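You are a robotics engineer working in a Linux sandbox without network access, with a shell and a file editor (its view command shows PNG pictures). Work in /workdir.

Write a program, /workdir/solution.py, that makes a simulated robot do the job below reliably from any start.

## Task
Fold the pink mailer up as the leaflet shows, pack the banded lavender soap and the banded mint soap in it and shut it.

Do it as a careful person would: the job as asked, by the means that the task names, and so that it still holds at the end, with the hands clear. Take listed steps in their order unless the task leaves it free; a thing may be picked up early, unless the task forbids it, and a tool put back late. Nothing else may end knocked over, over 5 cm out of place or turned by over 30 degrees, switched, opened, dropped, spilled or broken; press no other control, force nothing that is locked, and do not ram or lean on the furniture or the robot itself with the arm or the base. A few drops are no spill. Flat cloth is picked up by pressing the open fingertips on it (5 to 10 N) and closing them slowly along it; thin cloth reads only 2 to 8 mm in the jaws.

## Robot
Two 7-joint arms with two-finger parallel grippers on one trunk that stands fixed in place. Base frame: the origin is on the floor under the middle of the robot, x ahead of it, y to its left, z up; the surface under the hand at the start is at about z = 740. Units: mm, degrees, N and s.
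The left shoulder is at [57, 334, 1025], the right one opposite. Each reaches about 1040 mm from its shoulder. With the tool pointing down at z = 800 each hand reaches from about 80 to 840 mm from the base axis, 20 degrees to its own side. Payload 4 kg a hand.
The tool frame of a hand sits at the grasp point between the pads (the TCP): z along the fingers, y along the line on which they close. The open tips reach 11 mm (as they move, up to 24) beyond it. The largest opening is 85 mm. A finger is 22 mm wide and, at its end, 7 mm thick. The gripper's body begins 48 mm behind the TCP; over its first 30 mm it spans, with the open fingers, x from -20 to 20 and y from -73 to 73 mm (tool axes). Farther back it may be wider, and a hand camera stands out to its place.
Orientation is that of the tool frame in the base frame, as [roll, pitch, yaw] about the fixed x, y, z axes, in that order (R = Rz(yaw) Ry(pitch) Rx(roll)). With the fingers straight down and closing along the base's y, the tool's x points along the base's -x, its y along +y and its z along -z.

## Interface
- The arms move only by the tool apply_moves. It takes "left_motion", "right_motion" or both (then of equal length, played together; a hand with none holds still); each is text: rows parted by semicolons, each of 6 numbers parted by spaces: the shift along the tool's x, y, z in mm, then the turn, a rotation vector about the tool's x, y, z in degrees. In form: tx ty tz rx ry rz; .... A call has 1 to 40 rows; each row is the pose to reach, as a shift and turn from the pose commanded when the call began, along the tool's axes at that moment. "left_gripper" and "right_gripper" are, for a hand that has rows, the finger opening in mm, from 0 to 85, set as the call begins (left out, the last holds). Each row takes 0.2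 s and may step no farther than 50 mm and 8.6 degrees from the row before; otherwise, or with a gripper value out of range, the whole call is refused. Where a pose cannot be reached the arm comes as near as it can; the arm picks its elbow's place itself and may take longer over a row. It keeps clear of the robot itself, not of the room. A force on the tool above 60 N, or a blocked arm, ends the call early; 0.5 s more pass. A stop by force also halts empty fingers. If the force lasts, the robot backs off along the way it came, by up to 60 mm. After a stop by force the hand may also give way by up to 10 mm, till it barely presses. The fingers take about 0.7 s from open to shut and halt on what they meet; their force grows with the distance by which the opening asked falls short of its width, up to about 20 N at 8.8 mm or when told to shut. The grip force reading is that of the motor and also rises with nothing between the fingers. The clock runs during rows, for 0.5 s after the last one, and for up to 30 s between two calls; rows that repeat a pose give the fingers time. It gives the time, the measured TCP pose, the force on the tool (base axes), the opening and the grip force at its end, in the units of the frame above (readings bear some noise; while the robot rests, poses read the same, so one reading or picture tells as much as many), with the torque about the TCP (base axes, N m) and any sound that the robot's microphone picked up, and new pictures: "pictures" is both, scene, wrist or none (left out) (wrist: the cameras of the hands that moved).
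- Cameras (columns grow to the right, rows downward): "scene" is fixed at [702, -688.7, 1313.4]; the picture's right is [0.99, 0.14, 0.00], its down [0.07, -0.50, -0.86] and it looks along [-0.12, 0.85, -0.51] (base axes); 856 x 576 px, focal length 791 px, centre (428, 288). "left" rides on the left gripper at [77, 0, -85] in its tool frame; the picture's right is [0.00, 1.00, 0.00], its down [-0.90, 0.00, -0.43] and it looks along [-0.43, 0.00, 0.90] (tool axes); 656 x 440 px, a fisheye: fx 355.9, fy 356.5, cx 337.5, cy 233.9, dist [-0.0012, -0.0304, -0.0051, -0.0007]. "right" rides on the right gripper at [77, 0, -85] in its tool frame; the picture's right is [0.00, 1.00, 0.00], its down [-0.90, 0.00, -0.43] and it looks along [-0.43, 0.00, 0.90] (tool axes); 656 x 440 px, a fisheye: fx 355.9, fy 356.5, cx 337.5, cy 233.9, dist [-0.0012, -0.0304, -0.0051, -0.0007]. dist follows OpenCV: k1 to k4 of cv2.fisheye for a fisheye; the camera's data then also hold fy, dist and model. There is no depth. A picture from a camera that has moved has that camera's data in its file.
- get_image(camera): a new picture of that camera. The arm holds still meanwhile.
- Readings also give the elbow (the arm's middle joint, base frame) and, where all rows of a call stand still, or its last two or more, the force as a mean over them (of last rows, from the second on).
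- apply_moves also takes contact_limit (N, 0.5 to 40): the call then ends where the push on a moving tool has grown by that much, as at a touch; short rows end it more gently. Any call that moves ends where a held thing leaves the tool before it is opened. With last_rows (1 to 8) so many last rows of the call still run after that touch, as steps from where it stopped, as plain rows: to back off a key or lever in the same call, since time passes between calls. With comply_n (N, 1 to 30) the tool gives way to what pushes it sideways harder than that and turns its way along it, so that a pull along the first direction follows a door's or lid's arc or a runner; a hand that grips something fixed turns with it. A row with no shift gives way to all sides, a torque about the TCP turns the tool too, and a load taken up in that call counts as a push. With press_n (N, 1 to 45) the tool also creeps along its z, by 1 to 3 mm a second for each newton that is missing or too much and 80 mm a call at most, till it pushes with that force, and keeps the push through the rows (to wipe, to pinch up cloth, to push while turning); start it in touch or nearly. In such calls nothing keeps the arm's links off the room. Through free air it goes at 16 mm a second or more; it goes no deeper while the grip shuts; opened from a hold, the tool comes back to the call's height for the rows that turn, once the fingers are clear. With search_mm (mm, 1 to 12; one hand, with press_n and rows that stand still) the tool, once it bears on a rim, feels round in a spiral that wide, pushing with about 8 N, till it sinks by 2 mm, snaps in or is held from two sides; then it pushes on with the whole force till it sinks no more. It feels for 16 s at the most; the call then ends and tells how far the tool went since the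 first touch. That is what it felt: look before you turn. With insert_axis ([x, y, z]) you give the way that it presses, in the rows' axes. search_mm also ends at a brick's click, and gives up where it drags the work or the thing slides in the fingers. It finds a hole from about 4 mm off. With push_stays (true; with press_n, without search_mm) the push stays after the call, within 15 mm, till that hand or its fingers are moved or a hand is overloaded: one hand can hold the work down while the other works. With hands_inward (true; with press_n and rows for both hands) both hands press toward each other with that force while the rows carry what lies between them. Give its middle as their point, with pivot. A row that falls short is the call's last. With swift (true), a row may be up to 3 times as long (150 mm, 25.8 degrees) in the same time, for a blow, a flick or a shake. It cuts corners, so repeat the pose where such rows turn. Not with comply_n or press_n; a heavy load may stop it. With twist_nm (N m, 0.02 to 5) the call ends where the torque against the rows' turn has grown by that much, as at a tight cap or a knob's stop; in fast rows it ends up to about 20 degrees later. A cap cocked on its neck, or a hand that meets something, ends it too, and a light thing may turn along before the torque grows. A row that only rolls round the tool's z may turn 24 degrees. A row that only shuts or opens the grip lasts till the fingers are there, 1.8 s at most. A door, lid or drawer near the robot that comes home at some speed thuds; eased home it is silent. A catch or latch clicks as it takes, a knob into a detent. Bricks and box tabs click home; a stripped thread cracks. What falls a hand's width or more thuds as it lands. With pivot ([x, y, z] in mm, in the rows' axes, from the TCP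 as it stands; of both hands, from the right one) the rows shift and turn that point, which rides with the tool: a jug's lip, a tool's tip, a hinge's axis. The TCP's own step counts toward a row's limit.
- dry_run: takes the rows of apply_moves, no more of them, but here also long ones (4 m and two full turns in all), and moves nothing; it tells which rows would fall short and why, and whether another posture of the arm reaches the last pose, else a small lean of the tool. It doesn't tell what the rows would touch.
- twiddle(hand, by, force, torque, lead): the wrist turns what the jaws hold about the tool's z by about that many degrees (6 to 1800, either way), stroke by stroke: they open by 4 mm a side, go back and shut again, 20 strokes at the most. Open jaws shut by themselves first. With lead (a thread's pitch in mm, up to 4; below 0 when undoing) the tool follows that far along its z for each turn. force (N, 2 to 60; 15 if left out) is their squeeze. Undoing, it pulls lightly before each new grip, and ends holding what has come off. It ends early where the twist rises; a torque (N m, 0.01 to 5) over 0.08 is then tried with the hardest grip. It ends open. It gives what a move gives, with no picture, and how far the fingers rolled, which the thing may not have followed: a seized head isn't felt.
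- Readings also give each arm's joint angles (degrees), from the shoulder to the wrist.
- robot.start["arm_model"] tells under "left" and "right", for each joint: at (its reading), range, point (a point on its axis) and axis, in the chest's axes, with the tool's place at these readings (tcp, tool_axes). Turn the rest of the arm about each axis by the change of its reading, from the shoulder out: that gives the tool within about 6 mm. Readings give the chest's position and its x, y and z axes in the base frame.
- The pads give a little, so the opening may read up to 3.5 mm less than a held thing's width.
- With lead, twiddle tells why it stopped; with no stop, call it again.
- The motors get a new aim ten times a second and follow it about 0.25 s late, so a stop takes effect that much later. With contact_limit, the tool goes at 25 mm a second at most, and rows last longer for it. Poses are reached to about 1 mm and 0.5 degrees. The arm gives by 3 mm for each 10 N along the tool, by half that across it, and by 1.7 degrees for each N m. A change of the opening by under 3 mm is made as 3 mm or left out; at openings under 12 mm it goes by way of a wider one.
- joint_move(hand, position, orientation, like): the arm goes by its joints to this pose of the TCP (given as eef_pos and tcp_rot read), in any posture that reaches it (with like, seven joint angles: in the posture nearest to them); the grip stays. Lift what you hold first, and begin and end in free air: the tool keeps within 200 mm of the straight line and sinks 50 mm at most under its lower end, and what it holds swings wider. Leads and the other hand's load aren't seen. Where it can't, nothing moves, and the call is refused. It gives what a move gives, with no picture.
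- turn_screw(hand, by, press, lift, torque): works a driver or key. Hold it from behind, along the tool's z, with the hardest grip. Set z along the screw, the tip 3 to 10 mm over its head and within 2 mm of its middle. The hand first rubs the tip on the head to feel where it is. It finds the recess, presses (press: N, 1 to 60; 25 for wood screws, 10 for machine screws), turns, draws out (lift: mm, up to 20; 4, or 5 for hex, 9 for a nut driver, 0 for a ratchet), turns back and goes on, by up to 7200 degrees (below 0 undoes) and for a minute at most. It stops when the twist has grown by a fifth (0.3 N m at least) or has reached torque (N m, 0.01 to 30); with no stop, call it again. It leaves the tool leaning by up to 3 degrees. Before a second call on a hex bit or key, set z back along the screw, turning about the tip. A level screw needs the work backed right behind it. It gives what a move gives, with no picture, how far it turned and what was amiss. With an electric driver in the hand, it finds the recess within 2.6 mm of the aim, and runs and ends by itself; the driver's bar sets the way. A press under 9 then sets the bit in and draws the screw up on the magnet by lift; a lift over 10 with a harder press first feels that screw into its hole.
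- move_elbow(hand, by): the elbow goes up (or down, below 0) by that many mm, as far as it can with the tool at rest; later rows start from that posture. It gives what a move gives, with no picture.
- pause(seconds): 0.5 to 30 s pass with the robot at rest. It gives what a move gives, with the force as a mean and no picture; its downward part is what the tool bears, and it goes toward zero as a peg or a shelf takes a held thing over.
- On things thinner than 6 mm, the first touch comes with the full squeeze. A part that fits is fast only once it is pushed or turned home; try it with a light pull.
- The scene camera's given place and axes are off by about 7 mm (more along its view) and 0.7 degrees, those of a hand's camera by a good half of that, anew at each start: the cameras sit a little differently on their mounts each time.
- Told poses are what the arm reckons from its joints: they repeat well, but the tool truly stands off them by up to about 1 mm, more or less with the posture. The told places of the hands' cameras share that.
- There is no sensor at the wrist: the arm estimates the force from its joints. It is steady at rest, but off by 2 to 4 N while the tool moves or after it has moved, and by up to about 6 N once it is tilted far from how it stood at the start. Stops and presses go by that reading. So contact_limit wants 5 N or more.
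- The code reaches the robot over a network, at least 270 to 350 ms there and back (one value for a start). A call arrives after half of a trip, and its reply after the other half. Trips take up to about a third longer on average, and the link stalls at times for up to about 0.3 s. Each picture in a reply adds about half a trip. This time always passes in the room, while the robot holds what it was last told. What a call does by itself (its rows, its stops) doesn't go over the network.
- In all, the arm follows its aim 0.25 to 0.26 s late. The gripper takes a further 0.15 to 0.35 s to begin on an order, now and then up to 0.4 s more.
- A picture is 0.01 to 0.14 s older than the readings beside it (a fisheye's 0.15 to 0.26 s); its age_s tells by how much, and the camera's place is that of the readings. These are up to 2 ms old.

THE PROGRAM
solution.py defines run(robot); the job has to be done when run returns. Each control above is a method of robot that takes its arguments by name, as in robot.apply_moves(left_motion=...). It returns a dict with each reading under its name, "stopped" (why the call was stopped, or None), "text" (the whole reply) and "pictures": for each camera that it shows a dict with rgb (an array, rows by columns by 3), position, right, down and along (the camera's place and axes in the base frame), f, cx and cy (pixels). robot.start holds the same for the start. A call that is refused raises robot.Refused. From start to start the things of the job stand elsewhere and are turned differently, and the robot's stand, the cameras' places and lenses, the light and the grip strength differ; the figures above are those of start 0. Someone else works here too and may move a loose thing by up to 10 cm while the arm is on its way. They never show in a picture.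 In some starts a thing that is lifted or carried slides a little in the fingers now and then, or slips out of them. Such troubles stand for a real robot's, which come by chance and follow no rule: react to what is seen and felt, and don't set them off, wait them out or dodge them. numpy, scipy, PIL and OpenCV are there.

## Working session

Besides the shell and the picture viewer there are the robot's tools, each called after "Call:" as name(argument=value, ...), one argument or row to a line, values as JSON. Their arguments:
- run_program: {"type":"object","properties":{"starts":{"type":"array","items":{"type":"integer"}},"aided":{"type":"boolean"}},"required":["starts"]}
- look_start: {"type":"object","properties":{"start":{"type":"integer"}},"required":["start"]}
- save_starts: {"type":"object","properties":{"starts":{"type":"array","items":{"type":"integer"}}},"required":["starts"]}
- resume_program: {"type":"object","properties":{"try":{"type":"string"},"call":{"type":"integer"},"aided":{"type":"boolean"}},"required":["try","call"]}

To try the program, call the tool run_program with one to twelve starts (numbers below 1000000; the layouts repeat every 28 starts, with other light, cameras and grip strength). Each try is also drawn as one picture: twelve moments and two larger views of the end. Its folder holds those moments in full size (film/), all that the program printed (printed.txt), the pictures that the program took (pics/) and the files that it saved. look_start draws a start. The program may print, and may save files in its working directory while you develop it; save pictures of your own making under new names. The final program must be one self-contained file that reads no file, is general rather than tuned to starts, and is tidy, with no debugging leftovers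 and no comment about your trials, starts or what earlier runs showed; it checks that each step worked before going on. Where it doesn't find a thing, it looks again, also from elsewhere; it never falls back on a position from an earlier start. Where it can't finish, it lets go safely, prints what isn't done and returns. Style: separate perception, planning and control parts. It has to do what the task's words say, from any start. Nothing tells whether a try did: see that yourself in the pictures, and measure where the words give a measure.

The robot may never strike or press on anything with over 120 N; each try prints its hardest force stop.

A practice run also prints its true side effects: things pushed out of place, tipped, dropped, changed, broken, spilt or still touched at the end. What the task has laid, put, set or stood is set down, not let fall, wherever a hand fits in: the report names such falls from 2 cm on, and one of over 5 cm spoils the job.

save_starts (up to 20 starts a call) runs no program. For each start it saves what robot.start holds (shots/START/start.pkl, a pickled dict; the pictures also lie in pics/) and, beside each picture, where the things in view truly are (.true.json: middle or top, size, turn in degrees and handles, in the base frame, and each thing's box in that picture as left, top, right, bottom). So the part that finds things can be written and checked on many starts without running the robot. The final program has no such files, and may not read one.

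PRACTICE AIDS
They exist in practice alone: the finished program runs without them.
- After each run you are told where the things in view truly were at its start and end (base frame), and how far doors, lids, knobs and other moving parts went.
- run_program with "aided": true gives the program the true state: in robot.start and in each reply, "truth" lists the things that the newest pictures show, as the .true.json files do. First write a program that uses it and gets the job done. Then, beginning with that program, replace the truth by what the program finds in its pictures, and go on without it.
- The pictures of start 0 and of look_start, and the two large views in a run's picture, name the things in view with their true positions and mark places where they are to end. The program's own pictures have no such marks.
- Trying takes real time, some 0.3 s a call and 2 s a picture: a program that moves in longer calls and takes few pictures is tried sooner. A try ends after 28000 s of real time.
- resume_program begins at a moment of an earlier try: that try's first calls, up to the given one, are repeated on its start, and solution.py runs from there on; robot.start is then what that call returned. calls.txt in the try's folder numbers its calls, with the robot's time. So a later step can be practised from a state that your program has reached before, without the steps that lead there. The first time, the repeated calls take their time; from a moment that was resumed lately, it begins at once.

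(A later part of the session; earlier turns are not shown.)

```bash
cd /workdir && cat src/40_strokes.py
```

```text
# Hand paths are written for the right hand in the mailer's frame; the left hand plays their mirror image.
# A crease keeps about 0.6 of the angle that it was bent to, so each is bent well past a right angle.


@dataclass
class Move:
    """Tool poses that are played in one go."""
    poses: list
    width: float = None  # opening of the jaws, set as the move begins
    settle: int = 0      # rows at rest after the last pose
    dwell: float = 0     # seconds to stay there
    step: float = 40     # longest row; short rows also turn less
    push: float = 0      # force with which the hand should then bear down
    feels: bool = False  # the hand goes straight down to the last pose, and should meet nothing on the way
    clicks: int = 0      # the move is left out once so many clicks have been heard
    holds: tuple = None  # range of the opening at which the jaws should then have something between them


def poses_of(moves):
    return [p for move in moves for p in move.poses]


def on_side(side, moves):
    return [replace(move, poses=[mirrored(p) for p in move.poses]) for move in moves] if side == 'left' else moves


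class Hold:
    """Fingertips pressed down on the card."""

    def __init__(self, touch, width, force, hover=25):
        heights = (5, 1, -2, -6, -force / 3 - 3)
        self.touch, self.grip = touch, raised(touch, heights[-1])
        self.down = [Move([raised(touch, hover)], width),
                     Move([raised(touch, z) for z in heights], settle=2, step=25, push=force)]
        self.up = [Move([raised(touch, 10), raised(touch, hover)])]

    @classmethod
    def on_blank(cls, x, y, lean, camera, width=0, force=30, hover=25):
        touch = tool((x, y, 0), camera, leaning(0, lean), width)
        return cls(raised(touch, CARD - apply(touch, finger_outline(width))[:, 2].min()), width, force, hover)


class Edge:
    """Finger poses at the free edge of a flat panel: X runs outward from its crease, Y along it."""

    def __init__(self, x, y, outward, length, width, camera_inward):
        self.frame = pose((x, y, 0), rot('z', outward))
        self.length, self.width = length, width
        self.facing = 1 if camera_inward else -1
        self.half = width / 2 + 7.5

    def finger(self, X, Z, which=0, up=0, yaw=0, roll=0, pitch=0, Y=0):
        """Puts a finger's inner side, up from its tip, at (X, Z); which is the finger at +Y or -Y."""
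        lean = rot('y', pitch) @ rot('z', yaw) @ rot('x', roll)
        offset = (11 * self.facing, self.facing * which * self.half, -up)
        return self.frame @ tool((X, Y + which * self.half, Z), 90 + 90 * self.facing, lean, self.width, offset)

    def pry(self, lead, squeeze, rise, curl=0.0):
        """One finger lifts the edge by friction while the other stays low and then takes it on its face.

        Gives the moves and the hand's roll at their end.
        """
        yaw, X = 6 * lead, self.length

        def roll(height):
            return lead * np.degrees(np.arcsin(height / 2 / self.half))

        def spun(hand_pose, which):
            pivot = np.array([X - squeeze - curl * rise ** 2, which * self.half, rise])
            return self.frame @ pose(pivot, rot('z', -yaw)) @ pose(-pivot) @ inverse(self.frame) @ hand_pose

        meet = [self.finger(X + gap, z, lead, yaw=yaw) for gap, z in ((8, 8), (4, -0.5), (-squeeze, -0.5))]
        lift = [self.finger(X - squeeze - curl * z * z, z - 0.5, lead, yaw=yaw, roll=roll(z)) for z in (rise / 2, rise)]
        lift.append(spun(lift[-1], lead))
        lift.append(spun(lift[-1], -lead))
        return [Move([self.finger(X + 8, 20)], self.width), Move(meet, step=6), Move(lift)], roll(rise)

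    def push(self, angle, up=12, deeper=0):
        """Both fingers behind the panel when it stands at an angle."""
        radius = self.length - deeper - (up if angle > 90 else 0)
        return self.finger(radius * cos(angle) + 1.5 * sin(angle), 1.5 + radius * sin(angle) - 1.5 * cos(angle),
                           up=0 if angle > 90 else up)


class FrontWall:
    """Lifts the wall while the other hand holds close by, then creases it while that hand holds farther off."""

    def __init__(self):
        edge = Edge(35, -HALF_DEPTH, -90, 64.5, 20, camera_inward=False)
        self.lift, roll = edge.pry(-1, squeeze=8, rise=8, curl=1 / 130)
        path = [edge.finger(edge.length * cos(a) + 1.5 * sin(a) - 8, 1.5 + edge.length * sin(a) - 1.5 * cos(a),
                            1, 7, 6 * left, roll * left) for a, left in ((11, 0.75), (17, 0.5), (23, 0.25), (30, 0))]
        path += [edge.push(a, 7 + (a - 30) / 12, 7 * (90 - a) / 60) for a in np.linspace(37, 88, 8)]
        self.lift.append(Move(path + [edge.push(a) for a in np.linspace(88, 30, 5)] + [edge.finger(66, 70)]))
        self.crease = [Move([edge.finger(68, 70), edge.finger(68, 20)], edge.width),
                       Move([edge.push(a) for a in np.linspace(30, 150, 12)], settle=1, dwell=2),
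                       Move([edge.push(a) for a in np.linspace(150, 65, 8)] + [edge.finger(48, 85)])]
        self.holds = Hold.on_blank(-25, 5, 45, 90), Hold.on_blank(35, 25, 40, 90, force=25)


class BackWall:
    """Gets under the tuck flap's side edge, raises wall and lid as one, then creases the wall low down.

    The blank turns away a little under a push so far from the hold, so the finger keeps following it.
    The wall is creased very far: if it leant out later, its ears would prop the side walls open.
    """

    def __init__(self):
        edge = Edge(0, 250, 0, 71.5, 12, camera_inward=True)
        self.lift, roll = edge.pry(1, squeeze=6.5, rise=7, curl=1 / 17)
        under = [edge.finger(edge.length - inward, 183 * sin(a), -1, up, -6 * left, roll * left, pitch, Y=183 * (cos(a) - 1))
                 for a, up, pitch, left, inward in ((3.5, 5, 8, 0.7, 10.5), (5, 5, 22, 0.3, 11.5), (7, 8, 37, 0, 11.5),
                                                    (10, 16, 48, 0, 10))]
        beside = shifted(self.behind(20), 90)
        swing = [self.behind(a, x=50) for a in (12, 20, 30, 40, 50, 60, 70, 60, 48, 37, 25)]
        self.lift += [Move(under), Move(swing + [beside], 0)]
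        over = [self.behind(*row) for row in (
            (100, 187, 54, 48, 15), (110, 175, 54, 45, 28), (115, 140, 50, 42, 32), (120, 105, 45, 36, 35, 4),
            (126, 75, 40, 28, 35, 2), (134, 55, 30, 20, 30, 0), (141, 50, 10, 12, 0, 0), (150, 48, 5, 10, 0, 0),
            (160, 48, 5, 10, 0, 0), (175, 48, 5, 10, 0, 0))]
        back = over[::-1] + [self.behind(a) for a in (90, 80, 70)]
        self.crease = [Move([beside], 0), Move([self.behind(a) for a in np.linspace(20, 90, 8)] + over, settle=1, dwell=18),
                       Move(back + [shifted(back[-1], 70, 10, 10)])]
        self.holds = Hold.on_blank(-10, 8, 30, 0, force=34, hover=80), Hold.on_blank(168, 0, 20, 0, width=70, hover=80)

    @staticmethod
    def behind(angle, height=193, x=54, lean=50, toward=0, bend=6):
        """Fingers behind the wall at its angle, at a distance up from its crease; the lid bends on a little."""
        top = np.array([0, HALF_DEPTH + WALL * cos(angle), 1.5 + WALL * sin(angle)])
        along = np.array([0, cos(angle + bend), sin(angle + bend)])
        normal = np.array([0, sin(angle + bend), -cos(angle + bend)])
        hand = tool(top + (x, 0, 0) + (height - WALL) * along, 180, leaning(toward, lean))
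        return touching(hand, top, normal, lambda p: p[:, 0] < (71.5 if angle < 105 else 135))


class Pinch:
    """Holds the box by its front wall, which also sets that wall upright."""

    def __init__(self):
        def at(y):
            return tool((28, y, 16), 0, leaning(0, 18), CARD)

        self.touch = self.grip = at(-HALF_DEPTH)
        self.down = [Move([backed(at(-67), 75)], 54), Move([backed(at(-66), 35), self.grip], step=20),
                     Move([self.grip], 0, settle=3, holds=(0.7, 7)), Move([raised(self.grip, -4)])]
        self.up = [Move([self.grip], 26, settle=2), Move([backed(self.grip, 30), backed(self.grip, 85)])]


def fold_ear(end):
    """Folds the ear of the back wall (end 1) or the front wall (end -1) in."""
    root, out, inward = np.array([85, HALF_DEPTH * end, 1.5]), np.array([1, 0, 0]), np.array([0, -end, 0])

    def behind(angle):
        along, normal = cos(angle) * out + sin(angle) * inward, sin(angle) * out - cos(angle) * inward
        lean = np.interp(angle, [45, 130], [42, 32]) if end > 0 else 30
        toward = np.interp(angle, [0, 110], [0, -50 if end > 0 else 15])
        hand = tool(root + 34 * along + (0, 0, 17 if end > 0 else 24), toward, leaning(toward, lean))
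        return touching(hand, root, normal, lambda p: ((p - root) @ along < 52) & (p[:, 2] < WALL))

    path = [behind(a) for a in np.linspace(-5, 154 if end > 0 else 146, 14)]
    first = shifted(path[0], y=46) if end > 0 else behind(-30)
    return [Move([backed(first, 85)], 0), Move([first] + path, settle=1, dwell=4),
            Move(path[-2:4:-1] + [backed(path[5], 85)])]


def right_back_wall(y=66):
    """Pushes the flat wing forward, with the fingertips alone, till the back wall is nearly upright.

    Leaning out, the wall props the side wall open with its ear; leaning in, it puts the wing in the side flap's way.
    """
    def at(x, y):
        return tool((x, y, 118), 0, leaning(0, 50))

    return [Move([at(170, 135)], 0), Move([at(116, 135), at(116, 84), at(116, y)], settle=2, step=15),
            Move([at(116, 100), at(190, 100)])]


class SideWall:
    """Raises the side flap, rolls its inner wall over between the jaws and presses its tabs home."""

    TILT = 24  # toward the front, which keeps the hand's camera off the upright lid

    def __init__(self, squeeze):
        edge = Edge(HALF_WIDTH, 0, 0, 134, 12, camera_inward=True)
        self.lift, roll = edge.pry(1, squeeze, rise=7)
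        under = [edge.finger(edge.length * cos(a) - squeeze * share, edge.length * sin(a), -1, up, -6 * left, roll * left, pitch)
                 for a, up, pitch, left, share in ((4.5, 5, 8, 0.7, 1), (7, 5, 20, 0.3, 0.88), (11, 8, 32, 0, 0.75),
                                                   (17, 14, 40, 0, 0.5))]
        self.lift.append(Move(under))
        rise = [self.behind(a, 12, d, 40, 180) for a, d in ((22, 50), (32, 46), (42, 42), (52, 38), (62, 35), (72, 33))]
        rise += [self.behind(80, 12, 33, 32, 180), self.behind(84, 12, 33, 30, 135, 0.5), self.behind(84, 12, 33, 30, 90, 1)]
        wide = 44
        over = [self.behind(91, bend, 34 - bend / 22, 25, 90, 1, wide) for bend in (15, 30, 45, 60, 75, 90)]
        over_again = [self.astride(1 + 50 * sin(a), wide, 50, 89.5 + 50 * cos(a)) for a in np.linspace(33, 90, 7)]
        over_again += [self.astride(49, wide, 38), self.astride(46, wide, 27)]
        down = [self.astride(42, wide, 18, 91), self.astride(34, wide, 9), self.astride(26, wide), self.astride(20, wide)]
        shut, away = self.astride(20, 10), shifted(self.above(140), 40, -30)
        close = [Move(down), Move([self.astride(20, 24)], 24, settle=2), Move([shut], 0, settle=3)]
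        # Shut on both walls, the jaws drag the inner one down till its two tabs click into their slots.
        close += [Move([raised(shut, -z) for z in (5, 10, 14, depth, depth, depth, 10, 3)], clicks=2) for depth in (14, 19)]
        close += [Move([raised(shut, -3)], 24, settle=2), Move([backed(shut, 85), away])]
        opening = [self.behind(84, 12, 33, 30, 90, 1, wide * k) for k in (0.3, 0.6, 0.9, 1)]
        self.roll = self.lift + [Move(rise, 0), Move(opening, wide), Move(over)] + close
        self.roll_again = self.flatten_top() + [Move([backed(over_again[0], 70)], wide), Move(over_again)] + close
        press = [self.above(z) for z in (88, 76, 71, 67, 63, 59, 59, 59, 70, 88)]
        self.seat = [Move([away], 0, settle=2), Move([self.above(100)]), Move(press), Move([self.above(100), away])]

    @staticmethod
    def flatten_top():
        """Sets a wall that has sprung open upright, and rolls the fingertips' end over its top to crease that."""
        def inner_edge(x, z, lean=45):
            return tool((x, -8, z), 0, leaning(0, lean), offset=(-11, 0, 0))

        rise = [inner_edge(HALF_WIDTH + 56 * cos(a) + 1.5, 56 * sin(a) + 1) for a in np.linspace(33, 90, 7)]
        over = [inner_edge(89 - past * cos(lean) - depth * sin(lean), RIM + past * sin(lean) - depth * cos(lean), lean)
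                for past, lean, depth in ((0, 45, 0), (8, 45, -1), (15, 45, 0), (15, 35, 1), (15, 22, 3), (15, 10, 7), (15, -4, 12))]
        return [Move([backed(rise[0], 70)], 0), Move(rise + over, settle=2, dwell=4),
                Move([raised(over[-1], z) for z in (15, 32, 70)])]

    @staticmethod
    def above(z):
        return tool((83, 0, z), 90, rot('x', 15), offset=(11, 0, 0))

    def behind(self, angle, bend, distance, lean, camera, tilted=0, width=0):
        """The inner finger on the inner wall, at a distance from the wall top, which is bent over by so much."""
        def ray(degrees):
            return np.array([cos(degrees), 0, sin(degrees)])

        top = np.array([HALF_WIDTH, 0, 1.5]) + 65.2 * ray(angle) + 6.9 * ray(angle + bend / 2)
        along, outline = ray(angle + bend), finger_outline(width)
        hand = tool(top + distance * along - (0, 4 * tilted, 0), camera, rot('x', self.TILT * tilted) @ leaning(0, lean), width,
                    (0, -width / 2 - 3.75 if width else 0, 0))
        return touching(hand, top, ray(angle + bend - 90), lambda p: (p - top) @ along < 63,
                        outline=outline[outline[:, 1] < 0] if width else outline)

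    def astride(self, z, width, lean=0, x=89.5):
        """Jaws around the double wall, the outer finger against it."""
        return tool((x, -4, z), 90, rot('x', self.TILT) @ leaning(0, lean), width, (0, width / 2, 0))


def hold_on_rim():
    """Holds the box by the outer edge of a finished side wall, clear of the lid's way."""
    hold = Hold(tool((89.6, -21, RIM), 0, leaning(0, 15), 40, (-3, 0, 0)), 40, 24)
    away = shifted(hold.touch, 60, -20, 70)
    hold.down.insert(0, Move([away], 40))
    hold.up.append(Move([away]))
    return hold


def lid_corner(lid, flap):
    """The tuck flap's crease, and the directions along the lid toward it and along the flap from it.

    The lid's angle is counted from upright, the flap's from the lid.
    """
    along_lid, along_flap = (np.array([0, -sin(a), cos(a)]) for a in (lid, lid + flap))
    return np.array([0, HALF_DEPTH, 1.5 + WALL]) + LID * along_lid, along_lid, along_flap


def fold_tuck(camera):
    """Takes the flap's side edge loosely between the jaws and rolls the hand, which puts no load on the box."""
    def fork(lid, flap, play=0, x=58):
        corner, _, along = lid_corner(lid, flap)
        return tool(corner + 26 * along + (x, 0, 0), camera, rot('x', lid + flap + play) @ rot('y', 90), 6)

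    bend = [fork(min(10, flap / 2), flap, 7) for flap in np.linspace(8, 104, 13)]
    rest = [fork(1, 57, x=x) for x in (58, 90, 150)]
    return [Move([fork(0, 0, x=150)], 56), Move([fork(0, 0)]), Move([fork(0, 0)], 6, settle=4),
            Move(bend, settle=1, dwell=6), Move([fork(6, 85, 3), rest[0]]), Move(rest[:1], 26, settle=2), Move(rest[1:])]


def fold_wing():
    def behind(angle):
        root = np.array([77, HALF_DEPTH + np.interp(angle, [70, 130], [0, 14]), 104])
        along, normal = np.array([cos(angle), -sin(angle), 0]), np.array([sin(angle), cos(angle), 0])
        toward = np.interp(angle, [0, 120], [0, -55])
        hand = tool(root + 40 * along, toward, leaning(toward, 44))
        return touching(hand, root, normal, lambda p: ((p - root) @ along < 56) & (p[:, 2] < 150))

    path = [behind(a) for a in np.linspace(-5, 166, 15)]
    return [Move([backed(behind(-35), 90)], 0), Move([behind(-35)] + path, settle=1, dwell=5),
            Move(path[-2:5:-1] + [backed(path[6], 85)])]


class Lid:
    """Carries lid and tuck flap down between two fingertips, so that the flap goes in behind the front wall.

    The jaws come down wide, to get the rear finger behind the lid however it leans.
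    """

    WIDE, WIDTH = 70, 44
    X = 35

    def __init__(self, camera, tilt):
        self.camera, self.tilt = camera, tilt
        down = [self.on_flap(*row) for row in ((-2, 52, 28), (-2, 68, 31), (1, 82, 36), (6, 98, 43))]
        carry = [self.astride(a, np.interp(a, [15, 40], [112, 122]), max(0, a - 20) * 0.7) for a in np.linspace(15, 66, 10)]
        corner, along, _ = lid_corner(66, 122)
        behind = (corner - self.tips(66, 122, 32) - rot('x', 32)[:, 1] * self.WIDTH / 2) @ along
        free = [self.on_lid(a, lean, behind) for a, lean in ((66, 22), (67, 11), (70, 0))]
        self.tuck = [Move([raised(down[0], 45)], self.WIDE), Move(down, step=15), Move(down[-1:], self.WIDTH, settle=2),
                     Move(carry), Move(free)]
        self.press = [Move([self.on_lid(a, 0, behind) for a in (75, 80, 85, 90, 93)], settle=1, dwell=10),
                      Move([self.on_lid(a, 0, behind) for a in (90, 87, 84, 80, 70)] + [raised(free[-1], 60)])]
        self.moves = self.tuck + self.press

    def hand(self, point, lean=0, width=WIDTH):
        """The lower corners of the fingertips on either side of a point."""
        return tool(point + (self.X, 0, 0), self.camera, rot('x', lean) @ rot('y', self.tilt), width,
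                    (11 * cos(self.camera), 0, 0))

    def on_flap(self, lid, flap, distance):
        corner, _, along = lid_corner(lid, flap)
        return self.hand(corner + distance * along + (0, self.WIDE / 2, 2), width=self.WIDE)

    def tips(self, lid, flap, lean):
        """The point between the fingertips when the rear one is on the lid and the front one on the flap."""
        corner, *directions = lid_corner(lid, flap)
        normals = np.array([(d[2], -d[1]) for d in directions])
        half = rot('x', lean)[1:, 1] * self.WIDTH / 2
        return np.r_[0, np.linalg.solve(normals, (normals * [corner[1:] - half, corner[1:] + half]).sum(1) + CARD / 2)]

    def astride(self, lid, flap, lean):
        return self.hand(self.tips(lid, flap, lean), lean)

    def on_lid(self, lid, lean, behind):
        corner, along, _ = lid_corner(lid, 90)
        tip = corner - behind * along + CARD / 2 * np.array([0, along[2], -along[1]])
        return self.hand(tip - rot('x', lean)[:, 1] * self.WIDTH / 2, lean)


class SoapGrip:
    """Takes a soap across its width, or across its length, in a frame whose x is the line on which the jaws close.

    The hand is tipped toward -y, which lengthens its reach and keeps it off the lid.
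    """

    def __init__(self, tilt, camera, size=SOAP[1]):
        self.tilt, self.size = tilt, size
        self.grip = grip = tool((0, 0, 4 + 11 * sin(tilt)), camera, rot('x', tilt), size)
        wide = min(85, size + 30)
        self.hover = [Move([raised(grip, 110)], wide), Move([raised(grip, z) for z in (60, 40, 28)], step=25)]
        self.take = [Move([raised(grip, 26)]), Move([raised(grip, -3)], feels=True),
                     Move([grip], 0, settle=3, holds=(size - 6, size + 4))]
        self.lift = [Move([raised(grip, 30)])]

    def frame(self, soap, turn):
        return on_table(soap[0], soap[1], soap[2] + turn + 90 * (self.size != SOAP[1]))

    def soap_place(self, frame):
        return place_of(frame) - (0, 0, 90 * (self.size != SOAP[1]))

    def in_box(self, half, box):
        """Where the hand lays the soap; it leans toward the middle, or its knuckles would meet the side wall."""
        laid = pose((-12, self.tilt / 5, CARD), rot('y', 18)) @ pose((-self.size / 2, 0, 0)) @ self.grip
        return box @ (laid if half == 'left' else mirrored(laid))
```

```bash
cd /workdir && cat src/50_route.py src/55_steps.py src/65_pilot.py
```

```text
def key_poses(poses, step=60, turn=16):
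    """A path thinned out or filled in to about even steps, for judging it."""
    kept = [poses[0]]
    for candidate in poses[1:-1]:
        change = inverse(kept[-1]) @ candidate
        if np.linalg.norm(change[:3, 3]) > step / 2 or np.linalg.norm(to_rotvec(change[:3, :3])) > turn / 2:
            kept.append(candidate)
    return np.array(kept[:1] + subdivide(kept[0], kept[1:] + poses[-1:], step, turn))


def keep_out(mailer):
    """The box around all that stands up from the mailer: its frame and two corners."""
    points = mailer.locate(EDGE_PANELS, EDGE_POINTS)
    points = np.vstack([points[points[:, 2] > 15], [(-HALF_WIDTH, -HALF_DEPTH, 0), (HALF_WIDTH, HALF_DEPTH, 0)]])
    return mailer.frame, points.min(0), points.max(0)


def box_clearance(balls, radii, frame, low, high):
    local = apply(inverse(frame), balls)
    return (np.linalg.norm(np.maximum(0, np.maximum(low - local, local - high)), axis=-1) - radii).min(-1)


def trunk_clearance(balls):
    """Distance from the robot's mast and from the plate that its arms stand on."""
    mast = (np.linalg.norm(balls[..., :2], axis=-1) - RADII - 45).min(-1)
    count = len(HAND_BALLS) + 4
    return np.minimum(mast, box_clearance(balls[..., :count, :], RADII[:count], np.eye(4), (-130, -430, 0), (130, 430, 900)))


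def arm_clearance(balls, others, hands_too=True):
    squares = (balls ** 2).sum(-1)[..., None] + (others ** 2).sum(-1)[..., None, :] - 2 * balls @ others.swapaxes(-1, -2)
    gaps = np.sqrt(abs(squares)) - (RADII[:, None] + RADII)
    if not hands_too:
        gaps[..., :len(HAND_BALLS), :len(HAND_BALLS)] = np.inf
    return gaps.min((-1, -2))


def lifted_clear(hand_pose, box, extra=0):
    for height in range(0, 300, 15):
        balls = apply(raised(hand_pose, height), HAND_BALLS[:, :3])
        if box_clearance(balls, HAND_BALLS[:, 3], *box) > 20 and (balls[:, 2] - HAND_BALLS[:, 3]).min() > TABLE_Z + 60:
            break
    return raised(hand_pose, height + extra)


@dataclass
class Trip:
    """A hand that is to get from where it is to the first of some poses, in a posture that suits them all."""
    hand: str
    joints: np.ndarray
    now: np.ndarray
    poses: list
    mailer: Mailer
    others: np.ndarray          # balls of the other arm
    other_holds: bool           # the hands then work side by side
    passing: np.ndarray = None  # balls of the other arm on the way that it will take later

    @property
    def obstacles(self):
        return {'others': self.others, 'hands_too': not self.other_holds, 'passing': self.passing}


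@dataclass
class Route:
    """Up from where the hand is, over by the joints, and down to where its work begins."""
    rise: np.ndarray
    swings: list  # of (pose, joints)
    score: float


class Planner:
    """Judges paths by the room that they leave to the joints and around the arm.

    A score is in degrees of joint travel; a clearance counts half a degree for each mm.
    """

    ROLLS = np.arange(-75.0, 76, 15)
    AMPLE = 22.0

    def __init__(self, start, room):
        self.arms = {hand: Arm(start, hand) for hand in HANDS}
        self.room = room

    def work_scores(self, hand, paths, **obstacles):
        """For each path and each roll of the upper arm, the joints along the path and their score."""
        joints = self.arms[hand].postures(paths[:, 0], self.ROLLS)
        course, short = self.arms[hand].follow(joints, np.repeat(paths, len(self.ROLLS), axis=0))
        course = course.reshape(len(paths), len(self.ROLLS), -1, 7)
        return course, self.course_scores(hand, course, short.reshape(len(paths), -1), **obstacles)

    def course_scores(self, hand, course, short, others=None, hands_too=True, passing=None, box=None):
        arm = self.arms[hand]
        balls = arm.balls(course)
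        clearance = np.minimum(trunk_clearance(balls), self.room.clearance(balls, RADII) + 10)
        if box:
            clearance = np.minimum(clearance, box_clearance(balls, RADII, *box) + 20)
        if others is not None:
            clearance = np.minimum(clearance, arm_clearance(balls, others, hands_too) + 10)
        if passing is not None:
            clearance = np.minimum(clearance, arm_clearance(balls[..., -1:, :, :], passing, False).min(-1)[..., None] + 20)
        return np.minimum(arm.margin(course), clearance / 2).min(-1) - 3 * np.maximum(0, short - 2)

    def suits(self, trip, joints, drop):
        """The score of a posture, with the hand above the first pose, for a trip's work."""
        course, short = self.arms[trip.hand].follow(joints[None], key_poses([drop] + trip.poses)[None])
        return self.course_scores(trip.hand, course, short, **trip.obstacles)[0]

    def air_clearance(self, balls, others, box):
        """Least clearance on ways through free air; it counts a little more where an end of the way is tight."""
        clearance = np.minimum.reduce([trunk_clearance(balls), self.room.clearance(balls, RADII),
                                       arm_clearance(balls, others), box_clearance(balls, RADII, *box),
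                                       (balls[..., 2] - RADII).min(-1) - TABLE_Z - 30])
        return clearance.min(-1) + np.clip(20 - np.minimum(clearance[..., 0], clearance[..., -1]), 0, 15)

    def swing_clearance(self, trip, first, last, box):
        """Least clearance on the straight ways in joint space from one posture to each of some others."""
        balls = self.arms[trip.hand].balls(first + (last - first)[:, None] * np.linspace(0, 1, 15)[:, None])
        # The robot takes another way where the tool would stray or sink too far.
        tips = balls[..., :2, :].mean(-2)
        chord = tips[:, :1] + (tips[:, -1:] - tips[:, :1]) * np.linspace(0, 1, 15)[:, None]
        stray = np.linalg.norm(tips[:, :, None] - chord[:, None], axis=-1).min(-1).max(-1)
        sink = tips[:, [0, -1], 2].min(1) - tips[..., 2].min(1)
        return np.minimum(self.air_clearance(balls, trip.others, box), np.minimum(220 - stray, 75 - sink).clip(-5))

    def straight_way(self, trip):
        """Poses that lead up, straight over and to above the trip's first pose, if that leaves ample room."""
        arm, box = self.arms[trip.hand], keep_out(trip.mailer)
        for turns, more in ((0, 0), (1, 0), (0, 50), (1, 50)):
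            rise, drop = lifted_clear(trip.now, box, more), lifted_clear(trip.poses[0], box, more)
            way, upward = [rise] + glide(rise, drop, turns), key_poses([trip.now, rise])
            (course,), (short,) = arm.follow(trip.joints[None], np.concatenate([upward, key_poses(way, 40)])[None])
            if (short < 2 and arm.margin(course).min() > 12
                    and self.air_clearance(arm.balls(course[len(upward):]), trip.others, box) > 24
                    and self.suits(trip, course[-1], drop) > self.AMPLE - 4):
                return way
        return None

    def route(self, trip):
        """The best way by the joints."""
        arm, box, best = self.arms[trip.hand], keep_out(trip.mailer), None
        rest = self.resting_pose(trip.hand, trip.mailer.place)
        stops = arm.postures(rest[None], self.ROLLS[3:8:2])
        for rise_more, drop_more in ((0, 0), (60, 60), (120, 0), (0, 120), (140, 140)):
            rise, drop = lifted_clear(trip.now, box, rise_more), lifted_clear(trip.poses[0], box, drop_more)
            ((*_, risen),), (short,) = arm.follow(trip.joints[None], key_poses([trip.now, rise])[None])
            (courses,), (scores,) = self.work_scores(trip.hand, key_poses([drop] + trip.poses)[None], **trip.obstacles)
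            strain = 3 * max(0, short - 2) + 2 * max(0, min(8, arm.margin(trip.joints)) - arm.margin(risen))
            goals, scores = courses[:, 0], np.minimum(scores, self.AMPLE) - strain - (rise_more + drop_more) / 100
            for stop, first_leg in [(None, np.inf)] + list(zip(stops, self.swing_clearance(trip, risen, stops, box))):
                origin = risen if stop is None else stop
                clearance = np.minimum(first_leg, self.swing_clearance(trip, origin, goals, box))
                total = scores - np.maximum(0, 30 - clearance) - np.abs(goals - origin).max(1) / 60 - 5 * (stop is not None)
                i = total.argmax()
                if best is None or total[i] > best.score:
                    best = Route(rise, ([] if stop is None else [(rest, stop)]) + [(drop, goals[i])], total[i])
            if best.score > self.AMPLE - 6:
                break
        return best

    def resting_pose(self, hand, work):
        """High up, and turned outward from the work."""
        x, y, _ = self.arms[hand].shoulder
        away = np.clip(bearing(work[:2] - (x, y)) - 60 * SIDE[hand], -90, 90)
        return tool((x + 370 * cos(away), y + 370 * sin(away), TABLE_Z + 360), away)

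    def look_pose(self, hand, target, camera, height, others=None):
        """Fingers pointing at a spot on the table from as nearly overhead as the arm allows."""
        toward = bearing(self.arms[hand].shoulder[:2] - target)
        leans, turns = np.reshape(np.meshgrid([0, 12, 24, 36, 48, 56], [0, -30, 30]), (2, -1))
        poses = np.array([backed(tool((*target, TABLE_Z), camera + turn, leaning(toward, lean)), height / cos(lean))
                          for lean, turn in zip(leans, turns)])
        scores = self.work_scores(hand, poses[:, None], others=others)[1].max(1)
        return poses[(np.minimum(scores, self.AMPLE) - leans / 4 - abs(turns) / 10).argmax()]


class Stroke:
    """Moves of one hand in the frame of the thing that it works on, with what is needed to judge them."""

    ENDS_FREE = True

    def __init__(self, hand, moves, side=None):
        self.hand, self.moves = hand, on_side(side or hand, moves)
        self.approach(Mailer((0, 0, 0)))
        balls, width = [], 0
        for move in self.moves:
            width = width if move.width is None else move.width
            body = np.vstack([np.pad(finger_outline(width)[::11], ((0, 0), (0, 1))), HAND_BALLS[4:]])
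            balls += [np.c_[apply(p, body[:, :3]), body[:, 3]] for p in move.poses]
        balls = np.vstack(balls)
        self.low = np.unique(np.round(balls[balls[:, 2] - balls[:, 3] < 35] / 5), axis=0) * 5

    def approach(self, mailer):
        """Sets the path to judge by: it begins and ends above what stands up from the mailer."""
        poses = [mailer.frame @ p for p in poses_of(self.moves)]
        drop, rise = (lifted_clear(poses[i], keep_out(mailer)) for i in (0, -1))
        self.path = inverse(mailer.frame) @ key_poses([drop] + poses + [rise] * self.ENDS_FREE)


class Grasp(Stroke):
    """A hold on the mailer by one of the hands."""

    ENDS_FREE = False

    def __init__(self, hand, hold, side=None):
        super().__init__(hand, hold.down, side)
        self.release = on_side(side or hand, hold.up)
        touch, self.grip = on_side(side or hand, [Move([hold.touch, hold.grip])])[0].poses
        width = [move.width for move in hold.down if move.width is not None][-1]
        self.feet = apply(touch, [(0, y * width / 2, fingertip_reach(width)) for y in (-1, 1)])


@dataclass
class Step:
    """A fold, with the ways to make it: each a grasp, or None, and the other hand's stroke."""
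    crease: str
    ways: list
    angle: float         # at which the crease should come to rest
    least: float         # and the least that will do
    camera: float = -90  # bearing, in the mailer's frame, from which that is best seen
    along: dict = field(default_factory=dict)   # other creases that are set with it
    before: dict = field(default_factory=dict)  # and their angles till then
    firmer: 'Step' = None                       # what to do if the panel has stayed down
    remedy: 'Step' = None                       # and if it has sprung open again
    together: int = 1                           # so many steps, from this one on, are done at one place
    lowest: int = 0                             # the crease's angle if nothing has come of the step

    def is_done(self, mailer):
        return mailer[self.crease] >= self.least

    @property
    def variants(self):
        """How the other creases may stand after a try."""
        return [self.along] + [self.before] * bool(self.along) + ([self.remedy.before] if self.remedy else [])

    def second_try(self, mailer):
        sprung = self.remedy and all(mailer[name] > 15 for name in self.remedy.before)
        return self.remedy if sprung else self.firmer or self

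    def result(self, mailer):
        return mailer.bent({**self.along, self.crease: self.angle})


class Recipe:
    """The steps of the leaflet in their order, the grasps to slide the mailer by, and the grips for a soap."""

    def __init__(self):
        def way(grasps, hand, moves):
            return grasps[OTHER[hand]], Stroke(hand, moves)

        def either(hold, moves):
            return [(Grasp(OTHER[hand], hold), Stroke(hand, moves)) for hand in HANDS]

        pinch = {hand: Grasp(hand, Pinch()) for hand in HANDS}
        rim = {hand: Grasp(hand, hold_on_rim()) for hand in HANDS}
        front, back, side, firmly = FrontWall(), BackWall(), SideWall(squeeze=4), SideWall(squeeze=6)
        self.walls = [Step('front wall', either(front.holds[0], front.lift), 42, 25),
                      Step('front wall', either(front.holds[1], front.crease), 82, 68,
                           along={'left front ear': -6, 'right front ear': -6}),
                      Step('back wall', either(back.holds[0], back.lift), 25, 16, together=2),
                      Step('back wall', either(back.holds[1], back.crease), 99, 86,
                           along={'front wall': 67, 'left back ear': -43, 'right back ear': -43})]
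        self.walls += [Step(f'{hand} {name} ear', [way(pinch, hand, fold_ear(end))], 82, 55, -90 * end,
                            along={'front wall': 90, 'back wall': 88})
                       for hand in ('right', 'left') for name, end in (('back', 1), ('front', -1))]
        upright = Step('back wall', [way(pinch, 'left', right_back_wall())], 88, 84)
        self.walls.append(replace(upright, firmer=replace(upright, ways=[way(pinch, 'left', right_back_wall(60))])))
        for hand, grasps in (('left', pinch), ('right', rim)):
            roll = Step(f'{hand} outer wall', [way(grasps, hand, side.roll)], 90, 82,
                        along={f'{hand} wall top': 92, f'{hand} inner wall': 88, f'{hand} front ear': 90,
                               f'{hand} back ear': 90, 'front wall': 89, 'back wall': 88})
            roll.remedy = replace(roll, ways=[way(grasps, hand, right_back_wall() + side.roll_again)],
                                  before={f'{hand} wall top': 52, f'{hand} inner wall': 44})
            roll.firmer = replace(roll, ways=[way(grasps, hand, firmly.roll)])
            self.walls += [roll, Step(roll.crease, [way(grasps, hand, side.seat)], 90, 82)]
        self.lid = [Step('tuck flap', [way(rim, hand, fold_tuck(camera)) for hand in HANDS for camera in (0, 180)], 56, 40)]
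        self.lid += [Step(f'{hand} wing', [way(rim, hand, fold_wing())], 98, 80) for hand in ('right', 'left')]
        self.lid.append(Step('lid', [(None, Stroke(hand, Lid(camera, tilt).moves))
                                     for hand in HANDS for camera in (180, 0) for tilt in (30, 12)], 90, 84,
                             along={'tuck flap': 88, 'left wing': 90, 'right wing': 90}))
        for i, step in enumerate(self.lid):
            step.together = len(self.lid) - i
        mailer = Mailer((0, 0, 0))
        for step in self.walls + self.lid:
            step.before = {name: mailer[name] for name in step.along}
            step.lowest = min(0, int(mailer[step.crease]))
            for stroke in [stroke for way in step.ways + (step.firmer or step).ways for stroke in way if stroke]:
                stroke.approach(mailer)
            if step.remedy:
                step.remedy.ways[0][1].approach(mailer.bent({**step.remedy.before, step.crease: 45}))
            mailer = step.result(mailer)
        self.pinches = list(pinch.values())
        self.presses = [Grasp(hand, Hold.on_blank(120, 0, lean, camera, 85, force=13), side)
                        for lean in (0, 25, -25) for hand in HANDS for side in SIDE for camera in (0, 180)]
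        self.far_presses = [Grasp(hand, Hold.on_blank(168, 0, lean, camera, 70, force=13, hover=80))
                            for lean in (20, 0) for hand in HANDS for camera in (0, 180)]
        self.packing_grips = [SoapGrip(8, -90), SoapGrip(29, 90)]
        self.fetching_grips = [SoapGrip(tilt, 90, size) for size in SOAP[1::-1] for tilt in (0, 20, 35, 50)]


class Pilot:
    """Takes the hands from one piece of work to the next, and keeps track of the mailer and the soaps."""

    def __init__(self, robot):
        self.start, self.hands = robot.start, Hands(robot)
        self.cameras = {name: Camera(name) for name in ('scene',) + HANDS}
        self.planner = Planner(robot.start, Room())
        self.mailer = Mailer((500, 0, -90))
        self.soaps = {}  # places of the soaps that lie on the table
        self.grasp = self.grasp_place = None

    def view(self, camera):
        return View(self.hands.picture(camera), self.cameras[camera])

    def holds(self, hand):
        return self.grasp is not None and self.grasp.hand == hand

    def balls(self, hand):
        return self.planner.arms[hand].balls(self.hands.joints(hand))

    def travel(self, hand, poses, carrying=False, make_room=True, passing=None):
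        """Brings a hand over the first of some poses, in a posture that suits them all."""
        hands, planner, other = self.hands, self.planner, OTHER[hand]

        def trip():
            return Trip(hand, hands.joints(hand), hands.aim[hand], poses, self.mailer, self.balls(other), self.holds(other),
                        passing)

        way = planner.straight_way(trip())
        if way:
            hands.move(hand, way, step=45, carrying=carrying)
            if planner.suits(trip(), hands.joints(hand), way[-1]) > 14:
                return
        route = planner.route(trip())
        if route.score < 12 and make_room and not self.holds(other) and self.rest(other, make_room=False):
            route = planner.route(trip())
        if route.score < -25:
            raise Trouble(f'the {hand} arm has no free way')
        if route.rise[2, 3] > hands.aim[hand][2, 3] + 1:
            hands.move(hand, [route.rise], step=45, carrying=carrying)
        for goal, joints in route.swings:
            hands.swing(hand, goal, joints)

    def rest(self, hand, make_room=True):
        """Takes a hand out of the way; tells whether it had to move."""
        goal = self.planner.resting_pose(hand, self.mailer.place)
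        moves = np.linalg.norm(goal[:3, 3] - self.hands.aim[hand][:3, 3]) > 60
        if moves:
            self.travel(hand, [goal], make_room=make_room)
        return moves

    def perform(self, stroke, then=(), passing=None):
        frame = self.mailer.frame
        poses = [frame @ p for p in poses_of(stroke.moves)] + list(then)
        self.travel(stroke.hand, poses + [frame @ stroke.path[-1]] * stroke.ENDS_FREE, passing=passing)
        self.hands.play(stroke.hand, stroke.moves, frame)

    def take(self, grasp, then=(), passing=None):
        if self.release() == OTHER[grasp.hand]:
            self.rest(OTHER[grasp.hand])
        self.perform(grasp, then, passing)
        self.grasp, self.grasp_place = grasp, self.mailer.place

    def release(self):
        """Lets go of the mailer; gives the hand that held it."""
        grasp, self.grasp = self.grasp, None
        if grasp:
            self.hands.play(grasp.hand, grasp.release, on_table(*self.grasp_place))
        return grasp and grasp.hand

    def view_from_above(self, hand, target, camera, height=340):
        others = self.balls(OTHER[hand]) if self.holds(OTHER[hand]) else None
        self.travel(hand, [self.planner.look_pose(hand, target, camera, height, others)])
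        if self.hands.width[hand] < 60:
            self.hands.move(hand, [self.hands.aim[hand]], 85)
        return self.view(hand)

    def look(self, hand, step=None):
        """Brings the mailer and the soaps up to date, with an eye to how a step came out; gives the hand's view."""
        camera = step.camera if step else -90
        for turn in (0, 90, -90):
            middle = self.mailer.locate(EDGE_PANELS, EDGE_POINTS).mean(0) * (0, 0.7, 0) + (20 * SIDE[hand], 0, 0)
            views = [self.view_from_above(hand, apply(self.mailer.frame, middle)[:2], self.mailer.place[2] + camera + turn),
                     self.view('scene')]
            mailer = find_mailer(views, self.mailer, step)
            if mailer:
                self.mailer = mailer
                for name, place in self.soaps.items():
                    seen = locate_soap(views, name, self.planner.room, place)
                    self.soaps[name] = place if seen is None else seen
                return views[0]
        raise Trouble("the mailer doesn't look as it should")

    def survey(self):
        """Finds the blank, then views it from all round to calibrate the cameras and to map the table."""
        cameras = list(self.cameras.values())
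        views = [View(picture, self.cameras[name]) for name, picture in self.start['pictures'].items()]
        for hand in HANDS:
            self.hands.move(hand, [raised(self.hands.aim[hand], TABLE_Z + 370 - self.hands.aim[hand][2, 3])], step=45)
        for hand, y in (('left', 250), ('right', -250), ('left', 550), ('right', -550)):
            blank = find_blank(views, cameras)
            if blank:
                self.mailer = blank
                views = self.view_all_round()
                blank = find_blank(views, cameras)
                if blank and all(EdgeMatch(view, blank, 3).misses < 40 for view in views):
                    self.mailer = blank
                    self.planner.room = Room(views, blank)
                    found = {name: locate_soap(views, name, self.planner.room) for name in SOAPS}
                    self.soaps = {name: place for name, place in found.items() if place is not None}
                    return
            for camera in cameras:
                camera.error = np.zeros(6)
            views = [self.view_from_above(hand, np.array([500, y]), 0, 380), self.view('scene')]
        raise Trouble("the flat mailer wasn't found")

    def view_all_round(self):
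        middle = apply(self.mailer.frame, (0, 60, 0))[:2]
        ahead, views = bearing(middle), []
        self.rest('right')
        for hand in HANDS:
            for distance, way, camera in ((0, 0, 180), (170, 0, 0), (150, 90, 90)):
                way = ahead - SIDE[hand] * way
                target = middle + distance * np.array([cos(way), sin(way)])
                views.append(self.view_from_above(hand, target, ahead - SIDE[hand] * camera, 380))
            self.rest(hand)
        return views + [self.view('scene')]

    def search_soap(self, name):
        """Looks for a soap where it was last seen, and then all round the mailer."""
        last = self.soaps.pop(name, None)
        middle = self.mailer.place[:2]
        targets = [] if last is None else [last[:2]]
        for target in targets + [middle + shift for shift in ((0, 230), (0, -230), (220, 0))]:
            hand = min(HANDS, key=lambda hand: np.linalg.norm(target - self.planner.arms[hand].shoulder[:2]))
            views = [self.view_from_above(hand, target, bearing(target), 360), self.view('scene')]
            place = locate_soap(views, name, self.planner.room)
            if place is not None:
                self.soaps[name] = place
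                return
        raise Trouble(f"the {name} soap wasn't found")

    def come_free(self):
        """After a trouble: opens the jaws a little and draws the hands back the way that they point."""
        for hand in HANDS:
            now = self.hands.measured(hand)
            if not self.holds(hand) and now[2, 3] < TABLE_Z + 250:
                self.hands.move(hand, [self.hands.aim[hand]], min(85, round(self.hands.opening(hand)) + 12), settle=2)
                self.hands.move(hand, [backed(now, 80)], step=20)
        self.release()
```

```bash
cd /workdir && cat dev/log.py mk dev/all.sh; sed -n 44,66p runs/082_start355/calls.txt | cut -c1-300; ls runs/082_start355
```

```text
# ---- development wrapper
import time, pickle, traceback, zlib, base64
np.set_printoptions(precision=1, suppress=True, linewidth=200)
OFFLINE = False
SHORT = lambda n: ''.join(w[0] for w in n.split()).upper()

class DevJob(Job):
    VERBOSE = False
    def __init__(self, robot):
        super().__init__(robot)
        self.truth, self.line, self.t0, self.n = {}, [], time.time(), 0
        self.spent = {}
        hands = self.hands; call, picture = hands.call, hands.picture
        def note(o):
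            self.n += 1
            for t in o.get('truth') or []: self.truth[t['name']] = t
        def call2(control, **kw):
            t = hands.reading['time_s']
            try: return call(control, **kw)
            finally:
                c = self.spent.setdefault(control, [0, 0]); c[0] += 1; c[1] += round(hands.reading['time_s'] - t)
                note(hands.reading)
                if hands.reading['stopped']: self.say('STOP[%d] %s' % (self.n, hands.reading['stopped'][:70]))
                if hands.reading.get('heard'): self.say('heard:' + hands.reading['heard'])
        def picture2(camera):
            o = robot.get_image(camera=camera); note(o); self.pics.append((camera, o['pictures'][camera], o.get('truth'))); return o['pictures'][camera]
        bear = hands.bear_down
        def bear2(hand, force, idle):
            f0, n0 = hands.force(hand) - idle, self.n
            if OFFLINE: return
            try: bear(hand, force, idle)
            finally: self.say('H%s>%s/%.0f' % (f0.round().astype(int), (hands.force(hand) - idle).round().astype(int), hands.give(hand)[2]) + 'x%d' % (self.n - n0))
        hands.bear_down = bear2
        hands.call, hands.picture, self.pics = call2, picture2, []
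        route = self.planner.route
        def route2(trip):
            r = route(trip)
            if r.score < -8: pickle.dump({**trip.__dict__, 'mailer': (trip.mailer.place, trip.mailer.angles)}, open('%sroute_%03d.pkl' % ('/workdir/tmp/' * OFFLINE, self.n), 'wb'))
            self.last_route[trip.hand] = 'rt%s%.0f(%s)' % (trip.hand[0], r.score, self.why(trip, r)) if r.score < 4 or self.VERBOSE else None
            return r
        self.last_route, self.index = {}, 0
        if 'STATE' in globals(): self.restore(pickle.loads(zlib.decompress(base64.b64decode(STATE))))
        self.planner.route = route2
    def why(self, trip, r):
        P = self.planner; arm = P.arms[trip.hand]; others, joints, now, poses, mailer, other_holds = trip.others, trip.joints, trip.now, trip.poses, trip.mailer, trip.other_holds
        drop, q = r.swings[-1]; course, short = arm.follow(q[None], key_poses([drop] + poses)[None]); balls = arm.balls(course)
        risen, sh = arm.follow(joints[None], key_poses([now, r.rise])[None]); legs = [risen[0, -1]] + [q for _, q in r.swings]
        sw = min(P.swing_clearance(trip, a, b[None], keep_out(mailer))[0] for a, b in zip(legs, legs[1:]))
        v = dict(j=arm.margin(course).min(), t=trunk_clearance(balls).min() / 2, r=P.room.clearance(balls, RADII).min() / 2 + 5, a=arm_clearance(balls, others, not other_holds).min() / 2 + 5, sw=sw - 15, sh=15 - 3 * short[0], up=15 - 3 * sh[0])
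        return ' '.join('%s%.0f' % (k, x + 15 * (k == 'sw')) for k, x in v.items() if x < 12) + ' x%d' % len(r.swings) * (len(r.swings) > 1)
    def travel(self, hand, *a, **k):
        self.last_route[hand] = None
        try: super().travel(hand, *a, **k)
        finally:
            if self.last_route.get(hand): self.say(self.last_route[hand])
    def grasps(self):
        K = self.recipe; return K.pinches + K.presses + [g for s in K.walls + K.lid for g, _ in s.ways] + K.far_presses
    def save(self, name):
        R = self.planner.room; self.index += 1
        pickle.dump(dict(index=self.index - 1, n=self.n, cameras={k: c.__dict__ for k, c in self.cameras.items()}, place=self.mailer.place, angles=self.mailer.angles, soaps=self.soaps, packed=self.packed,
                         heights=R.heights.astype(np.int16), table=np.array(R.table, np.uint8), grasp=None if self.grasp is None else self.grasps().index(self.grasp), grasp_place=self.grasp_place,
                         aim=self.hands.aim, commanded=self.hands.commanded, width=self.hands.width), open('state_%03d.pkl' % self.n, 'wb'))
    def restore(self, s):
        for k, c in self.cameras.items(): c.__dict__.update(s['cameras'][k])
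        self.mailer = Mailer(s['place'], s['angles']); self.soaps, self.packed, self.index, self.n = s['soaps'], s['packed'], s['index'], s['n']
        def carve(R, *a): R.heights, R.table = s['heights'].astype(float), s['table']
        old, Room.carve = Room.carve, carve; self.planner.room = Room([0]); Room.carve = old; self.sites = Sites(self.planner)
        self.grasp, self.grasp_place = None if s['grasp'] is None else self.grasps()[s['grasp']], s['grasp_place']
        if s['aim']: self.hands.aim, self.hands.commanded, self.hands.width = s['aim'], s['commanded'], s['width']
    def tasks(self): return list(super().tasks())[self.index:]
    def say(self, text): self.line.append(text)
    def flush(self):
        if self.line: print(' '.join(self.line), flush=True); self.line = []
    def true_mailer(self):
        t = self.truth.get('pink mailer')
        if t is None: return None
        return Mailer((*t['centre'][:2], t['yaw']), [self.truth.get('pink mailer ' + n.replace('wing', 'lid wing'), {}).get('now', 0) for n in Mailer.NAMES])
    def errors(self):
        t = self.true_mailer()
        if t is None: return ''
        d = place_of(inverse(t.frame) @ self.mailer.frame)
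        return 'e(%.1f %.1f %.1f)' % tuple(d) + ''.join(' %s%.0f/%.0f' % (SHORT(n), a, b) for n, a, b in zip(Mailer.NAMES, self.mailer.angles, t.angles) if abs(a - b) > 7)
    def look(self, hand, step=None):
        crease = step and step.crease
        try: view = super().look(hand, step)
        finally: self.say('L%d%s' % (self.n, hand[0]) + (' %s=%.0f' % (SHORT(crease), self.mailer[crease]) if crease else '') + ' ' + self.errors())
        return view
    def survey(self):
        super().survey(); self.say('%s %s' % (self.mailer.place, self.errors()))
        for n, p in self.soaps.items():
            t = self.truth.get('banded %s soap' % n)
            self.say('%s %s' % (n[0], p.round()) + (' e%s' % np.r_[p[:2] - t['centre'][:2], wrap(p[2] + 90 - t['yaw'], 180)] if t else ''))
    def slide(self, grasp, path):
        self.say('slide%s%s %s>%s' % ('P' * (grasp in self.recipe.presses), grasp.hand[0], self.mailer.place.round(), path[-1].round())); super().slide(grasp, path)
    def pick_up(self, name, grips, halves=()):
        pick = super().pick_up(name, grips, halves)
        self.say('pick %s %s t%d s%d sc%.0f w%.0f' % (name[0], pick.hand[0], pick.grip.tilt, pick.grip.size, pick.score, self.hands.opening(pick.hand))); return pick
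    def perform(self, stroke, *a, **k):
        self.say(('G' if isinstance(stroke, Grasp) else 'S') + '%d%s' % (self.n, stroke.hand[0])); super().perform(stroke, *a, **k)
    def persist(self, name, task):
        def task2(again):
            self.say('[%d %.0fs] %s:' % (self.n, self.hands.reading['time_s'], name.replace('folding the ', '')))
            if not again and not OFFLINE: self.save(name)
            try: task(again=again)
            finally: self.flush()
        return super().persist(name, task2)

def run(robot):
    job = DevJob(robot)
    try: experiment(job) if 'experiment' in globals() else job.run()
    except Exception: job.flush(); print(traceback.format_exc()[-1200:])
    t = job.true_mailer()
    if t is not None: print(' '.join('%s%.0f' % (SHORT(n), a) for n, a in zip(Mailer.NAMES[1:], t.angles[1:])))
    print('calls', job.n, 'sim %.0f real %.0f' % (job.hands.reading['time_s'], time.time() - job.t0), job.spent)
    if not OFFLINE:
        pickle.dump(([(c, {k: v for k, v in p.items() if k != 'rgb'}, t) for c, p, t in job.pics], {k: c.__dict__ for k, c in job.cameras.items()}), open('log.pkl', 'wb'))

def show(J, tag, names='BW L LW LOW LWT LIW LFE LBE', hand=None):
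    t = J.true_mailer(); a = dict(zip(map(SHORT, Mailer.NAMES), t.angles)); r = J.hands.reading
    print(tag, ' '.join('%s%.0f' % (n, a[n]) for n in names.split()), *([] if hand is None else ['w%.1f' % J.hands.opening(hand), 'give', J.mailer.frame[:3, :3].T @ J.hands.give(hand)]), *J.line, flush=True); J.line = []
def stepwise(J, stroke, names, tag=''):
    F = J.mailer.frame; J.travel(stroke.hand, [F @ p for p in poses_of(stroke.moves)])
    for i, m in enumerate(stroke.moves):
        J.hands.play(stroke.hand, [m], F); show(J, '%s%d' % (tag, i), names, stroke.hand)
def watch(J, tag, names, n=4, dt=3):
    out = []
    for i in range(n):
        t = J.true_mailer(); a = dict(zip(map(SHORT, Mailer.NAMES), t.angles)); out.append('/'.join('%.1f' % a[n] for n in names.split())); J.hands.call('pause', seconds=dt)
    print(tag, names, *out, flush=True)
def go(J, hand, moves, names, tag):
    s = Stroke(hand, moves); F = J.mailer.frame; H = J.hands; J.travel(hand, [F @ p for p in poses_of(s.moves)])
    for i, m in enumerate(s.moves):
        H.play(hand, [m], F); J.say('F%s' % (F[:3, :3].T @ H.reading[hand + '_force']).round()); show(J, '%s%d' % (tag, i), names, hand)
#!/usr/bin/env python
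"""mk [state.pkl] [experiment.py]"""
import sys,glob,zlib,base64
s=''.join(open(f).read() for f in sorted(glob.glob('/workdir/src/*.py'))+['/workdir/dev/log.py'])
for a in sys.argv[1:]: s+='\nSTATE=%r\n'%base64.b64encode(zlib.compress(open(a,'rb').read())).decode() if a.endswith('.pkl') else '\n'+open(a).read()
open('/workdir/solution.py','w').write(s)
cd /workdir; A="${@:-$(seq 0 27)}"; echo $A | tr ' ' '\n' | xargs -P 2 -n 1 python dev/dry.py 2>&1 | sort -k2 -n | cut -c1-600
44 123.6 s get_image
45 124.2 s get_image
46 130.0 s joint_move
47 131.8 s apply_moves
48 134.0 s apply_moves
49 135.7 s apply_moves
50 137.2 s apply_moves
51 139.1 s apply_moves
52 140.9 s apply_moves
53 142.6 s apply_moves
54 143.8 s apply_moves
55 152.0 s joint_move
56 154.1 s apply_moves
57 154.4 s get_image
58 155.0 s get_image
59 163.0 s joint_move
60 164.8 s apply_moves
61 167.1 s apply_moves
62 168.7 s apply_moves
63 170.2 s apply_moves
64 172.2 s apply_moves
65 174.0 s apply_moves
66 175.7 s apply_moves
calls.txt
film
film.png
log.pkl
pics
printed.txt
solution.py
state_000.pkl
state_018.pkl
state_102.pkl
```

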